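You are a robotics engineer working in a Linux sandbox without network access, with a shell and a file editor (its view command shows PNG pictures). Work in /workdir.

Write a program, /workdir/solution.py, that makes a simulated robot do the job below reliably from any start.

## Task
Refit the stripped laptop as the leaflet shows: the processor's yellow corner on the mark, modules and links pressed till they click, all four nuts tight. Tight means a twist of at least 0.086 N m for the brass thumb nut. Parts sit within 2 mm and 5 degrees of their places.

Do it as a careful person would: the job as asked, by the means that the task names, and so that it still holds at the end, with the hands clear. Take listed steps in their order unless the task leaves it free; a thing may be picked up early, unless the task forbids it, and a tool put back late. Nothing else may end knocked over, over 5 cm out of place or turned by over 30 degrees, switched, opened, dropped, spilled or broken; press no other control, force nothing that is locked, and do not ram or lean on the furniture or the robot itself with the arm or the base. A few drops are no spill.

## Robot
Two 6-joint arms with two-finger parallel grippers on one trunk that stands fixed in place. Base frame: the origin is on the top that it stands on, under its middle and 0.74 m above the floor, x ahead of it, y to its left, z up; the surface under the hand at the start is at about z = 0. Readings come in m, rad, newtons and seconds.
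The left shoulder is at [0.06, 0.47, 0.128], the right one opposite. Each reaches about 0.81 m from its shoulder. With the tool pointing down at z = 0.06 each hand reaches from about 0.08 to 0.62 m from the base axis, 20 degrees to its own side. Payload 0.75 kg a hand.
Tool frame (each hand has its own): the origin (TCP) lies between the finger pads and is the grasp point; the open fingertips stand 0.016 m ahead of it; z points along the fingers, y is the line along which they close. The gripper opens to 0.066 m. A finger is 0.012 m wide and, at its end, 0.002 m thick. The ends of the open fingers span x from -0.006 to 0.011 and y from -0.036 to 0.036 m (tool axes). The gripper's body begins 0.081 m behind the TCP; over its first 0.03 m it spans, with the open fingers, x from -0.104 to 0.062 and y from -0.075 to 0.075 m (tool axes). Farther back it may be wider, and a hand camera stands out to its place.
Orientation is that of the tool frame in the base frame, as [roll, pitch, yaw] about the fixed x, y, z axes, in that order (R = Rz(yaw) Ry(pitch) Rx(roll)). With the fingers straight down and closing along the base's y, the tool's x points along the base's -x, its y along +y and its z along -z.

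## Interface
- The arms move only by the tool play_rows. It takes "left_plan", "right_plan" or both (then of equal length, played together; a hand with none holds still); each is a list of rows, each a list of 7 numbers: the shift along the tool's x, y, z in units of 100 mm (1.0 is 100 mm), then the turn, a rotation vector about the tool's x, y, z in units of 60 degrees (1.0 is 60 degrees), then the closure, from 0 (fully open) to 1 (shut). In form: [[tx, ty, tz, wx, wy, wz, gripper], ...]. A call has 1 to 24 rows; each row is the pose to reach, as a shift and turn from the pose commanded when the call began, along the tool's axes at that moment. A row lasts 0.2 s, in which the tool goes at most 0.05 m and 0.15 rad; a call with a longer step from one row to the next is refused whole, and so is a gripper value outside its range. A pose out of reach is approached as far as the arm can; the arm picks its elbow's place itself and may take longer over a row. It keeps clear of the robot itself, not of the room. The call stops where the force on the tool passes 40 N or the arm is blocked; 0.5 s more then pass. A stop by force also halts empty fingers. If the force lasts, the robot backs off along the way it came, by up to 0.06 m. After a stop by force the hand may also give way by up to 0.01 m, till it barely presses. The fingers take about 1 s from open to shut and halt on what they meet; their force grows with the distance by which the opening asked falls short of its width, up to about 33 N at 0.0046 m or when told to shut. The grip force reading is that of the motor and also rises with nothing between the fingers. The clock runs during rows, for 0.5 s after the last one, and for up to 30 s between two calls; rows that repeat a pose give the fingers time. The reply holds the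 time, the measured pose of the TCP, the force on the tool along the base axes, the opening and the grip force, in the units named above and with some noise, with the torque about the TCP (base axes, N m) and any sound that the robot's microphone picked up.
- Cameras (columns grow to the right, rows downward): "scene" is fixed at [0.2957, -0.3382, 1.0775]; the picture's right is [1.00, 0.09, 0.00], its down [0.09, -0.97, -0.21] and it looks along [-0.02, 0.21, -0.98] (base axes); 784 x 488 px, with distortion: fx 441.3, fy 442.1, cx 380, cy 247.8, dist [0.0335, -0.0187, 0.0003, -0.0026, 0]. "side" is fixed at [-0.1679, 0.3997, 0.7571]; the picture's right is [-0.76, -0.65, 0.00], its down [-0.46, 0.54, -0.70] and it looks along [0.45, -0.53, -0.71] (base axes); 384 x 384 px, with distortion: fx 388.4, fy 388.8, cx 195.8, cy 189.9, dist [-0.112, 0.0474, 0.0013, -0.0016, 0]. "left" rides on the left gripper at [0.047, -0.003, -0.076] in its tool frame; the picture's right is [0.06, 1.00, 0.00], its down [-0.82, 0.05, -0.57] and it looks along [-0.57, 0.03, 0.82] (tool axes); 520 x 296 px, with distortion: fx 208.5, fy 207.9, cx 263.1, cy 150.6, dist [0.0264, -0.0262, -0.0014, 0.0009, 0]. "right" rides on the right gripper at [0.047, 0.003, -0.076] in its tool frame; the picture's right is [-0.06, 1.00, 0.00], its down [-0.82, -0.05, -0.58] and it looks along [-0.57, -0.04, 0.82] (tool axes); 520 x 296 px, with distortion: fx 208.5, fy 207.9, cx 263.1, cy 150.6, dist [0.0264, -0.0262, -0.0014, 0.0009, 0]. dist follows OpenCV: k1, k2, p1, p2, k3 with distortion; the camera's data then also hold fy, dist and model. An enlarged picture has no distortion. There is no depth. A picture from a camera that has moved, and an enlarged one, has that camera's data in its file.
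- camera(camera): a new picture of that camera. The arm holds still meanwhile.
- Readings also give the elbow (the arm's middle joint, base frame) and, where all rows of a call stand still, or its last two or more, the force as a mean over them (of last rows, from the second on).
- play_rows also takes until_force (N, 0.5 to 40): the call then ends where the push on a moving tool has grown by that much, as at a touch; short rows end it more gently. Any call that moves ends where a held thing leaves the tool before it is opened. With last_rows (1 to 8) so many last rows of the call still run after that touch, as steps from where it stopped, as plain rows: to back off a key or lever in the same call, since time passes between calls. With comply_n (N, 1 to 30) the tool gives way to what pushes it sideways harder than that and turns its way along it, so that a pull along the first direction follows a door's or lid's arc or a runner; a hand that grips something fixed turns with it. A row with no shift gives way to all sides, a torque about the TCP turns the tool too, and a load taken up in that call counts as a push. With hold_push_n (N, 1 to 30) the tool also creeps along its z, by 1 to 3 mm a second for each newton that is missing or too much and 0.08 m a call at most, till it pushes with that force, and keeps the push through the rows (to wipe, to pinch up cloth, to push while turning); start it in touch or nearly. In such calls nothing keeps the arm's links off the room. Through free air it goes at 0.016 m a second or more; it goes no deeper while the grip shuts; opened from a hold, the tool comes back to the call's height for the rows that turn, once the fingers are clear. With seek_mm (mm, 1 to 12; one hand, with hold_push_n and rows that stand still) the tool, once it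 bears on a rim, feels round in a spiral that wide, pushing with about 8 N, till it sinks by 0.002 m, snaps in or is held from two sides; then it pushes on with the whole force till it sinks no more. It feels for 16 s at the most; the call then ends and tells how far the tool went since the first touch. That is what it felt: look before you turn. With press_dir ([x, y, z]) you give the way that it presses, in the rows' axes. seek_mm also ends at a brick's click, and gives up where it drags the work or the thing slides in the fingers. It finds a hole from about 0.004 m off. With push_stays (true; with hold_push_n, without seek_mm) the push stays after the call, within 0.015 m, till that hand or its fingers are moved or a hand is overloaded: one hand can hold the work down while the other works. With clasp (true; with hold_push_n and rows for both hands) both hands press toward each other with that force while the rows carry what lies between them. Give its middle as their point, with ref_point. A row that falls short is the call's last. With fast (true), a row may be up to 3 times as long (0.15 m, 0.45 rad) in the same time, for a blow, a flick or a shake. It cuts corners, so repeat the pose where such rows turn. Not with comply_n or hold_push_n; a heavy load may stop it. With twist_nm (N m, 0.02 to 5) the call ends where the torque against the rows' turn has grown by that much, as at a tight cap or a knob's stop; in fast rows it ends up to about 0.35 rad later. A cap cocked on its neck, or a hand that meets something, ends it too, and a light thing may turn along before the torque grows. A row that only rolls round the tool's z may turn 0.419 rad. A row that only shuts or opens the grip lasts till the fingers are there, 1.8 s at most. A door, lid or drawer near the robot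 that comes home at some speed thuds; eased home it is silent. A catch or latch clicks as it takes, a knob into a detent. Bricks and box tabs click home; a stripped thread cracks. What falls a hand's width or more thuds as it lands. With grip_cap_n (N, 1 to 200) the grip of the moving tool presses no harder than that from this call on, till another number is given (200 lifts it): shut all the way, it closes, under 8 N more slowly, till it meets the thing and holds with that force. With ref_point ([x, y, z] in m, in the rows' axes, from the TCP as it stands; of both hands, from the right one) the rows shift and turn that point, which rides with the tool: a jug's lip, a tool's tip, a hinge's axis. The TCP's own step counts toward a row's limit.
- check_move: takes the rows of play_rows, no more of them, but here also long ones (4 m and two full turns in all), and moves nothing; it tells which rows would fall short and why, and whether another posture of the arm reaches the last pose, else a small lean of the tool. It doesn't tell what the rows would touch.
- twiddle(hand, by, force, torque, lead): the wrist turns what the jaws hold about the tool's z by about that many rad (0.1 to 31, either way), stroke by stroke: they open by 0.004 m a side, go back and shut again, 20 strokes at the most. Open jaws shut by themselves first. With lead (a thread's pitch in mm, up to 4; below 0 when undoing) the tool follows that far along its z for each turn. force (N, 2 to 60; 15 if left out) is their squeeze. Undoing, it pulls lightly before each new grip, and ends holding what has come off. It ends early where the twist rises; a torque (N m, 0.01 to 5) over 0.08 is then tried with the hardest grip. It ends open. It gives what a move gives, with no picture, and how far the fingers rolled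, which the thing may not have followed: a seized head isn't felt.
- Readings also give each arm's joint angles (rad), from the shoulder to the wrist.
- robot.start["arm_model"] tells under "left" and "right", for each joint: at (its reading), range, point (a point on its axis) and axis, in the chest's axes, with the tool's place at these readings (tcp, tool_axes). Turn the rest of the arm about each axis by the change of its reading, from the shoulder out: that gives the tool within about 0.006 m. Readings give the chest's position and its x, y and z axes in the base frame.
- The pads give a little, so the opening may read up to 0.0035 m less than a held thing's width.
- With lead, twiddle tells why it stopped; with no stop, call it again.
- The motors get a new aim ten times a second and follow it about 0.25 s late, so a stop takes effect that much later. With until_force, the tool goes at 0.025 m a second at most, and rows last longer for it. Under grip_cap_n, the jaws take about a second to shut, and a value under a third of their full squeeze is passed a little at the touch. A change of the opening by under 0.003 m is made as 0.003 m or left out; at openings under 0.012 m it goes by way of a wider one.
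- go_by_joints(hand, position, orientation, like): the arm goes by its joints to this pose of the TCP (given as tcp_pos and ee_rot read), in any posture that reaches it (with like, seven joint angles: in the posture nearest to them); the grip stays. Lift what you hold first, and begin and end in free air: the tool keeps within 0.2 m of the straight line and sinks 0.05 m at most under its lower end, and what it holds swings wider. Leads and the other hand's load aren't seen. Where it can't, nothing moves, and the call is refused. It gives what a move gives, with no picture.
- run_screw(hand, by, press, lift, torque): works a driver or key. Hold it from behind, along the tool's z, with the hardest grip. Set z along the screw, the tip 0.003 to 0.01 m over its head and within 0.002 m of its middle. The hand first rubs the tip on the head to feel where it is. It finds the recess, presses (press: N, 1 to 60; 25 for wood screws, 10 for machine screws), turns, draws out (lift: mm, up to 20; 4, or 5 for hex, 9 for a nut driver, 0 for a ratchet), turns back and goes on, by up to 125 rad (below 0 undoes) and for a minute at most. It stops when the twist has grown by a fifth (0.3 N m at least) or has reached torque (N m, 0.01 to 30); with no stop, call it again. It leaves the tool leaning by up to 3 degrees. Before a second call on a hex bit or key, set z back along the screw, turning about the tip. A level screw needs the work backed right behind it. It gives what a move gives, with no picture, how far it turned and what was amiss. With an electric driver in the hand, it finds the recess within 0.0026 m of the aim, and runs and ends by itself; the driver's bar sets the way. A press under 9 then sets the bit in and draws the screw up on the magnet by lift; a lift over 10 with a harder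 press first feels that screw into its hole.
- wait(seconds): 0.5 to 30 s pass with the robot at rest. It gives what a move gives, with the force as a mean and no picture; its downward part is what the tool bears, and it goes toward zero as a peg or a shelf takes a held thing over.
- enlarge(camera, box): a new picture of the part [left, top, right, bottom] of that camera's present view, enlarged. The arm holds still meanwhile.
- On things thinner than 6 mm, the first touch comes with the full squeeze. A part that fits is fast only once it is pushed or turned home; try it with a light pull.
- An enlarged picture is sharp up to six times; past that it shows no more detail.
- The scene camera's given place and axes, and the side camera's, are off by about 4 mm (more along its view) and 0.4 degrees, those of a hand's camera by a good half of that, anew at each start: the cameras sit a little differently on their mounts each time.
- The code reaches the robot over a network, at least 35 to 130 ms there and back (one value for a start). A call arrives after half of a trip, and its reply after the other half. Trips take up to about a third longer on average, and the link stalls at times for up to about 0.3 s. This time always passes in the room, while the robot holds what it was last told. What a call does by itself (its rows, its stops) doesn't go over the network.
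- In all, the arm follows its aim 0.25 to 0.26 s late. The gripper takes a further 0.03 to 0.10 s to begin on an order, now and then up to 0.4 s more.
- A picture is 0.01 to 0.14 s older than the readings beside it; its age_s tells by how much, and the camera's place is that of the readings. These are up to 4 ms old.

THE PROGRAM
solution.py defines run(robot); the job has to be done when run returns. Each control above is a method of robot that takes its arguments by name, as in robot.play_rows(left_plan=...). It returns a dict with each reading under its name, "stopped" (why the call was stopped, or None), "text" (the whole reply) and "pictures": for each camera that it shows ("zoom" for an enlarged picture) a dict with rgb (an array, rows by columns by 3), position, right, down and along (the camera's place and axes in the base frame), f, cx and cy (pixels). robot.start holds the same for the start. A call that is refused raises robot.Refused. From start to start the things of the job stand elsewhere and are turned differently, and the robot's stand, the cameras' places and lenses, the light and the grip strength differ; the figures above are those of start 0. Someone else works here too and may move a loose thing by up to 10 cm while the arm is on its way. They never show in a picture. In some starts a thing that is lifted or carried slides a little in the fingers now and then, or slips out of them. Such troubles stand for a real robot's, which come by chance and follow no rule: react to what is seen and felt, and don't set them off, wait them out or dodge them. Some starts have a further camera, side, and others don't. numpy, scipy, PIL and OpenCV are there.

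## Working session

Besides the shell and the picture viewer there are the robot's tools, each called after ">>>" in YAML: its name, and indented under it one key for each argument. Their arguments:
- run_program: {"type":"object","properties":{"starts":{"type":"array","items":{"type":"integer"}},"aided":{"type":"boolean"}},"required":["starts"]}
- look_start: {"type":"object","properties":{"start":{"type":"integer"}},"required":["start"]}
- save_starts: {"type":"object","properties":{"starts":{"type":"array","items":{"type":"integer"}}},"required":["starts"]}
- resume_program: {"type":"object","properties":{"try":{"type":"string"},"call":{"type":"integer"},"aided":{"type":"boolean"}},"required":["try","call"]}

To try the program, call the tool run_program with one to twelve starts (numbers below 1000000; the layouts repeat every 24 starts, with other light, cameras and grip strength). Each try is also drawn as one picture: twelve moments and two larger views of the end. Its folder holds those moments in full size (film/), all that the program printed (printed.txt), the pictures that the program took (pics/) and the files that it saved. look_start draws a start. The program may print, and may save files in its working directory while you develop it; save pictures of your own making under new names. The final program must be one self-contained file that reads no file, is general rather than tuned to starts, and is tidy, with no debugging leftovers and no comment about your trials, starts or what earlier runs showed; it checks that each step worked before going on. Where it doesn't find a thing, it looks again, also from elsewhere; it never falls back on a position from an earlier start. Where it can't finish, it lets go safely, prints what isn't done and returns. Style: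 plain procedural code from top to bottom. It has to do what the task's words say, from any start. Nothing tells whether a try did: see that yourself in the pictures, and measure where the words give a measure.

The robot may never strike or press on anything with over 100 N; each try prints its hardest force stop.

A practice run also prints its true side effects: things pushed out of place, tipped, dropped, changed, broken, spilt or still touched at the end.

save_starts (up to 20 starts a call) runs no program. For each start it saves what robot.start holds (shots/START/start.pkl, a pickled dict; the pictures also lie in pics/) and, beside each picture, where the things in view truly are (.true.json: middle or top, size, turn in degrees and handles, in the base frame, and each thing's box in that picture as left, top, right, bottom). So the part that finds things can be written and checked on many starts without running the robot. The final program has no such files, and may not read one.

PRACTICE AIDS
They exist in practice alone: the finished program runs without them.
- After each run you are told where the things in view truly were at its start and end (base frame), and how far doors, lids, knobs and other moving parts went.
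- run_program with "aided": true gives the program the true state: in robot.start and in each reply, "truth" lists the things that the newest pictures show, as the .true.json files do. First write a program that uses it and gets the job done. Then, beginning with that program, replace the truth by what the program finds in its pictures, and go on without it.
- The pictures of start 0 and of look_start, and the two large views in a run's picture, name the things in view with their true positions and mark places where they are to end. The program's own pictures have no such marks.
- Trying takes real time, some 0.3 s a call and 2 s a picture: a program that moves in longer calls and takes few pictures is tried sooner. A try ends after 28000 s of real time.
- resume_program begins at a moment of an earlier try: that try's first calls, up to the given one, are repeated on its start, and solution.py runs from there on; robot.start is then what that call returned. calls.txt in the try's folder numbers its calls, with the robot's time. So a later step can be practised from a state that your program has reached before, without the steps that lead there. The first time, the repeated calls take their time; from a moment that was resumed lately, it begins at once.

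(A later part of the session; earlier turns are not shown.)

>>> run_program:
  starts: [14,7,3,12,5,22]
  aided: true

```text
start 14: the program ran to its end; ended at 293 s after 264 calls; force stops 0; side effects: ws nut is still touched; picture: runs/023_start14/film.png
truly, at the start (base frame, m): blower fan middle [0.352, 0.205, 0.014], turned -77.0 degrees; blue marked speaker middle [0.22, 0.239, 0.014], turned -63.0 degrees; blower fan middle [0.398, -0.259, 0.014], turned 100.0 degrees; red marked speaker middle [0.236, -0.256, 0.014], turned 9.0 degrees; processor middle [0.381, -0.356, 0.017], turned -90.0 degrees; copper heat sink middle [0.464, -0.041, 0.017], turned -90.0 degrees; purple port board middle [0.306, -0.355, 0.02], turned -90.0 degrees; flat battery middle [0.474, 0.259, 0.015], turned -90.0 degrees; memory module middle [0.393, 0.289, 0.018], turned -90.0 degrees; solid state drive middle [0.473, -0.281, 0.019], turned -90.0 degrees; memory module middle [0.331, 0.289, 0.018], turned -90.0 degrees; solid state drive middle [0.473, -0.396, 0.019], turned -90.0 degrees; radio card middle [0.269, 0.289, 0.018], turned -90.0 degrees; yellow link middle [0.54, -0.415, 0.004], turned 18.0 degrees; red link middle [0.239, -0.453, 0.012], turned -34.0 degrees; brass thumb nut middle [0.159, 0.063, 0.005], turned -5.0 degrees
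truly, at the end (base frame, m): blower fan middle [0.352, 0.205, 0.014], turned -77.0 degrees; blue marked speaker middle [0.22, 0.239, 0.014], turned -63.0 degrees; blower fan middle [0.398, -0.259, 0.014], turned 100.0 degrees; red marked speaker middle [0.236, -0.256, 0.014], turned 9.0 degrees; processor middle [0.381, -0.356, 0.017], turned -90.0 degrees; copper heat sink middle [0.464, -0.041, 0.017], turned -90.0 degrees; purple port board middle [0.306, -0.355, 0.02], turned -90.0 degrees; flat battery middle [0.474, 0.259, 0.015], turned -90.0 degrees; memory module middle [0.393, 0.289, 0.018], turned -90.0 degrees; solid state drive middle [0.473, -0.281, 0.019], turned -90.0 degrees; memory module middle [0.331, 0.289, 0.018], turned -90.0 degrees; solid state drive middle [0.473, -0.396, 0.019], turned -90.0 degrees; radio card middle [0.269, 0.289, 0.018], turned -90.0 degrees; yellow link middle [0.54, -0.415, 0.004], turned 18.0 degrees; red link middle [0.239, -0.453, 0.012], turned -34.0 degrees; brass thumb nut middle [0.238, 0.063, 0.039], turned 70.0 degrees

start 7: the program ran to its end; ended at 301 s after 269 calls; force stops 0; side effects: ws nut is still touched; picture: runs/023_start7/film.png
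truly, at the start (base frame, m): blower fan middle [0.394, 0.141, 0.014], turned -90.0 degrees; blue marked speaker middle [0.285, 0.153, 0.014], turned 83.0 degrees; blower fan middle [0.214, -0.487, 0.014], turned 166.0 degrees; red marked speaker middle [0.021, -0.228, 0.006], turned 52.0 degrees; processor middle [0.381, -0.406, 0.017], turned -90.0 degrees; copper heat sink middle [0.464, -0.091, 0.017], turned -90.0 degrees; purple port board middle [0.306, -0.405, 0.02], turned -90.0 degrees; flat battery middle [0.474, 0.209, 0.015], turned -90.0 degrees; memory module middle [0.393, 0.239, 0.018], turned -90.0 degrees; solid state drive middle [0.473, -0.331, 0.019], turned -90.0 degrees; memory module middle [0.331, 0.239, 0.018], turned -90.0 degrees; solid state drive middle [0.473, -0.446, 0.019], turned -90.0 degrees; radio card middle [0.269, 0.239, 0.018], turned -90.0 degrees; yellow link middle [0.542, -0.481, 0.004], turned 175.0 degrees; red link middle [0.293, -0.493, 0.012], turned 118.0 degrees; brass thumb nut middle [0.063, 0.167, 0.005], turned 123.0 degrees
truly, at the end (base frame, m): blower fan middle [0.394, 0.141, 0.014], turned -90.0 degrees; blue marked speaker middle [0.285, 0.153, 0.014], turned 83.0 degrees; blower fan middle [0.214, -0.488, 0.014], turned 166.0 degrees; red marked speaker middle [0.021, -0.228, 0.006], turned 52.0 degrees; processor middle [0.381, -0.406, 0.017], turned -90.0 degrees; copper heat sink middle [0.464, -0.091, 0.017], turned -90.0 degrees; purple port board middle [0.306, -0.405, 0.02], turned -90.0 degrees; flat battery middle [0.474, 0.209, 0.015], turned -90.0 degrees; memory module middle [0.393, 0.239, 0.018], turned -90.0 degrees; solid state drive middle [0.473, -0.331, 0.019], turned -90.0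 degrees; memory module middle [0.331, 0.239, 0.018], turned -90.0 degrees; solid state drive middle [0.473, -0.446, 0.019], turned -90.0 degrees; radio card middle [0.269, 0.239, 0.018], turned -90.0 degrees; yellow link middle [0.542, -0.481, 0.004], turned 175.0 degrees; red link middle [0.293, -0.493, 0.012], turned 118.0 degrees; brass thumb nut middle [0.063, 0.167, 0.005], turned 123.0 degrees

start 3: the program ran to its end; ended at 349 s after 195 calls; force stops 0; side effects: ws nut is still touched; picture: runs/023_start3/film.png
truly, at the start (base frame, m): blower fan middle [0.394, 0.191, 0.014], turned -90.0 degrees; blue marked speaker middle [0.188, 0.22, 0.015], turned -31.0 degrees; blower fan middle [0.213, -0.38, 0.014], turned 158.0 degrees; red marked speaker middle [0.159, -0.256, 0.011], turned -82.0 degrees; processor middle [0.381, -0.356, 0.017], turned -90.0 degrees; copper heat sink middle [0.464, -0.041, 0.017], turned -90.0 degrees; purple port board middle [0.306, -0.355, 0.02], turned -90.0 degrees; flat battery middle [0.474, 0.259, 0.015], turned -90.0 degrees; memory module middle [0.393, 0.289, 0.018], turned -90.0 degrees; solid state drive middle [0.473, -0.281, 0.019], turned -90.0 degrees; memory module middle [0.331, 0.289, 0.018], turned -90.0 degrees; solid state drive middle [0.473, -0.396, 0.019], turned -90.0 degrees; radio card middle [0.269, 0.289, 0.018], turned -90.0 degrees; yellow link middle [0.384, -0.293, 0.012], turned -3.0 degrees; red link middle [0.5, -0.269, 0.012], turned 155.0 degrees; brass thumb nut middle [0.12, 0.176, 0.005], turned -94.0 degrees
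truly, at the end (base frame, m): blower fan middle [0.394, 0.191, 0.014], turned -90.0 degrees; blue marked speaker middle [0.187, 0.22, 0.015], turned -30.0 degrees; blower fan middle [0.213, -0.38, 0.014], turned 158.0 degrees; red marked speaker middle [0.159, -0.256, 0.011], turned -82.0 degrees; processor middle [0.381, -0.356, 0.017], turned -90.0 degrees; copper heat sink middle [0.464, -0.041, 0.017], turned -90.0 degrees; purple port board middle [0.306, -0.355, 0.02], turned -90.0 degrees; flat battery middle [0.474, 0.259, 0.015], turned -90.0 degrees; memory module middle [0.393, 0.289, 0.018], turned -90.0 degrees; solid state drive middle [0.473, -0.281, 0.019], turned -90.0 degrees; memory module middle [0.331, 0.289, 0.018], turned -90.0 degrees; solid state drive middle [0.473, -0.396, 0.019], turned -90.0 degrees; radio card middle [0.269, 0.289, 0.018], turned -90.0 degrees; yellow link middle [0.384, -0.293, 0.012], turned -3.0 degrees; red link middle [0.5, -0.269, 0.012], turned 155.0 degrees; brass thumb nut middle [0.12, 0.176, 0.005], turned -94.0 degrees

start 12: the program ran to its end; ended at 348 s after 205 calls; force stops 0; side effects: ws nut is still touched; picture: runs/023_start12/film.png
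truly, at the start (base frame, m): blower fan middle [0.394, 0.191, 0.014], turned -90.0 degrees; blue marked speaker middle [0.073, 0.111, 0.006], turned 6.0 degrees; blower fan middle [0.353, -0.492, 0.011], turned 92.0 degrees; red marked speaker middle [0.067, -0.164, 0.006], turned 133.0 degrees; processor middle [0.381, -0.356, 0.017], turned -90.0 degrees; copper heat sink middle [0.464, -0.041, 0.017], turned -90.0 degrees; purple port board middle [0.306, -0.355, 0.02], turned -90.0 degrees; flat battery middle [0.474, 0.259, 0.015], turned -90.0 degrees; memory module middle [0.393, 0.289, 0.018], turned -90.0 degrees; solid state drive middle [0.473, -0.281, 0.019], turned -90.0 degrees; memory module middle [0.331, 0.289, 0.018], turned -90.0 degrees; solid state drive middle [0.473, -0.396, 0.019], turned -90.0 degrees; radio card middle [0.269, 0.289, 0.018], turned -90.0 degrees; yellow link middle [0.513, -0.424, 0.012], turned 170.0 degrees; red link middle [0.291, -0.404, 0.012], turned 56.0 degrees; brass thumb nut middle [0.136, 0.155, 0.005], turned -19.0 degrees
truly, at the end (base frame, m): blower fan middle [0.395, 0.191, 0.014], turned -90.0 degrees; blue marked speaker middle [0.073, 0.111, 0.006], turned 6.0 degrees; blower fan middle [0.353, -0.492, 0.011], turned 92.0 degrees; red marked speaker middle [0.067, -0.164, 0.006], turned 133.0 degrees; processor middle [0.381, -0.356, 0.017], turned -90.0 degrees; copper heat sink middle [0.469, -0.041, 0.017], turned -92.0 degrees; purple port board middle [0.306, -0.355, 0.02], turned -90.0 degrees; flat battery middle [0.475, 0.259, 0.015], turned -90.0 degrees; memory module middle [0.393, 0.289, 0.018], turned -90.0 degrees; solid state drive middle [0.473, -0.281, 0.019], turned -90.0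 degrees; memory module middle [0.331, 0.289, 0.018], turned -90.0 degrees; solid state drive middle [0.473, -0.396, 0.019], turned -90.0 degrees; radio card middle [0.269, 0.289, 0.018], turned -90.0 degrees; yellow link middle [0.513, -0.424, 0.012], turned 170.0 degrees; red link middle [0.291, -0.404, 0.012], turned 56.0 degrees; brass thumb nut middle [0.261, 0.079, 0.066], turned 72.0 degrees

start 5: the program ran to its end; ended at 304 s after 219 calls; force stops 0; side effects: ws nut is still touched; picture: runs/023_start5/film.png
truly, at the start (base frame, m): blower fan middle [0.448, 0.193, 0.014], turned -146.0 degrees; blue marked speaker middle [0.293, 0.177, 0.014], turned -90.0 degrees; blower fan middle [0.309, -0.489, 0.011], turned 175.0 degrees; red marked speaker middle [0.238, -0.25, 0.014], turned -64.0 degrees; processor middle [0.381, -0.356, 0.017], turned -90.0 degrees; copper heat sink middle [0.464, -0.041, 0.017], turned -90.0 degrees; purple port board middle [0.306, -0.355, 0.02], turned -90.0 degrees; flat battery middle [0.542, 0.301, 0.013], turned -169.0 degrees; memory module middle [0.393, 0.289, 0.018], turned -90.0 degrees; solid state drive middle [0.473, -0.281, 0.019], turned -90.0 degrees; memory module middle [0.331, 0.289, 0.018], turned -90.0 degrees; solid state drive middle [0.473, -0.396, 0.019], turned -90.0 degrees; radio card middle [0.269, 0.289, 0.018], turned -90.0 degrees; yellow link middle [0.214, -0.404, 0.012], turned 112.0 degrees; red link middle [0.538, -0.466, 0.004], turned 132.0 degrees; brass thumb nut middle [0.07, 0.15, 0.005], turned 121.0 degrees
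truly, at the end (base frame, m): blower fan middle [0.448, 0.193, 0.014], turned -146.0 degrees; blue marked speaker middle [0.293, 0.177, 0.014], turned -90.0 degrees; blower fan middle [0.309, -0.489, 0.011], turned 175.0 degrees; red marked speaker middle [0.238, -0.25, 0.014], turned -64.0 degrees; processor middle [0.381, -0.356, 0.017], turned -90.0 degrees; copper heat sink middle [0.464, -0.041, 0.017], turned -90.0 degrees; purple port board middle [0.306, -0.355, 0.02], turned -90.0 degrees; flat battery middle [0.543, 0.301, 0.013], turned -170.0 degrees; memory module middle [0.393, 0.289, 0.018], turned -90.0 degrees; solid state drive middle [0.473, -0.281, 0.019], turned -90.0 degrees; memory module middle [0.331, 0.289, 0.018], turned -90.0 degrees; solid state drive middle [0.473, -0.396, 0.019], turned -90.0 degrees; radio card middle [0.269, 0.289, 0.018], turned -90.0 degrees; yellow link middle [0.214, -0.404, 0.012], turned 112.0 degrees; red link middle [0.538, -0.466, 0.004], turned 132.0 degrees; brass thumb nut middle [0.07, 0.15, 0.005], turned 121.0 degrees

start 22: the program ran to its end; ended at 240 s after 175 calls; force stops 0; side effects: none; picture: runs/023_start22/film.png
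truly, at the start (base frame, m): blower fan middle [0.394, 0.191, 0.014], turned -90.0 degrees; blue marked speaker middle [0.2, 0.188, 0.014], turned -99.0 degrees; blower fan middle [0.4, -0.493, 0.011], turned 18.0 degrees; red marked speaker middle [0.099, -0.055, 0.006], turned -151.0 degrees; processor middle [0.381, -0.356, 0.017], turned -90.0 degrees; copper heat sink middle [0.464, -0.041, 0.017], turned -90.0 degrees; purple port board middle [0.306, -0.355, 0.02], turned -90.0 degrees; flat battery middle [0.474, 0.259, 0.015], turned -90.0 degrees; memory module middle [0.393, 0.289, 0.018], turned -90.0 degrees; solid state drive middle [0.473, -0.281, 0.019], turned -90.0 degrees; memory module middle [0.331, 0.289, 0.018], turned -90.0 degrees; solid state drive middle [0.473, -0.396, 0.019], turned -90.0 degrees; radio card middle [0.269, 0.289, 0.018], turned -90.0 degrees; yellow link middle [0.483, -0.49, 0.004], turned 167.0 degrees; red link middle [0.511, -0.265, 0.012], turned 174.0 degrees; brass thumb nut middle [0.288, 0.192, 0.013], turned 109.0 degrees
truly, at the end (base frame, m): blower fan middle [0.394, 0.191, 0.014], turned -90.0 degrees; blue marked speaker middle [0.2, 0.188, 0.014], turned -99.0 degrees; blower fan middle [0.4, -0.493, 0.011], turned 17.0 degrees; red marked speaker middle [0.099, -0.055, 0.006], turned -151.0 degrees; processor middle [0.381, -0.356, 0.017], turned -90.0 degrees; copper heat sink middle [0.464, -0.041, 0.017], turned -90.0 degrees; purple port board middle [0.306, -0.355, 0.02], turned -90.0 degrees; flat battery middle [0.474, 0.259, 0.015], turned -90.0 degrees; memory module middle [0.393, 0.289, 0.018], turned -90.0 degrees; solid state drive middle [0.473, -0.281, 0.019], turned -90.0 degrees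; memory module middle [0.331, 0.289, 0.018], turned -90.0 degrees; solid state drive middle [0.473, -0.396, 0.019], turned -90.0 degrees; radio card middle [0.269, 0.289, 0.018], turned -90.0 degrees; yellow link middle [0.483, -0.49, 0.004], turned 167.0 degrees; red link middle [0.511, -0.265, 0.012], turned 174.0 degrees; brass thumb nut middle [0.237, 0.06, 0.038], turned 2.0 degrees
```

```bash
cd /workdir && wc -l src/*.py && ls runs | tail -20
```

```text
  334 src/a_vision.py
  179 src/b_models.py
  192 src/c_arm.py
  161 src/d_seeing.py
  216 src/e_planning.py
   99 src/f_finding.py
  255 src/g_job.py
 1436 total
016_start14
017_start14
018_start1
018_start14
019_start14
020_start14
020_start3
021_start14
021_start3
021_start5
022_start14
022_start2
022_start3
022_start5
023_start12
023_start14
023_start22
023_start3
023_start5
023_start7
```

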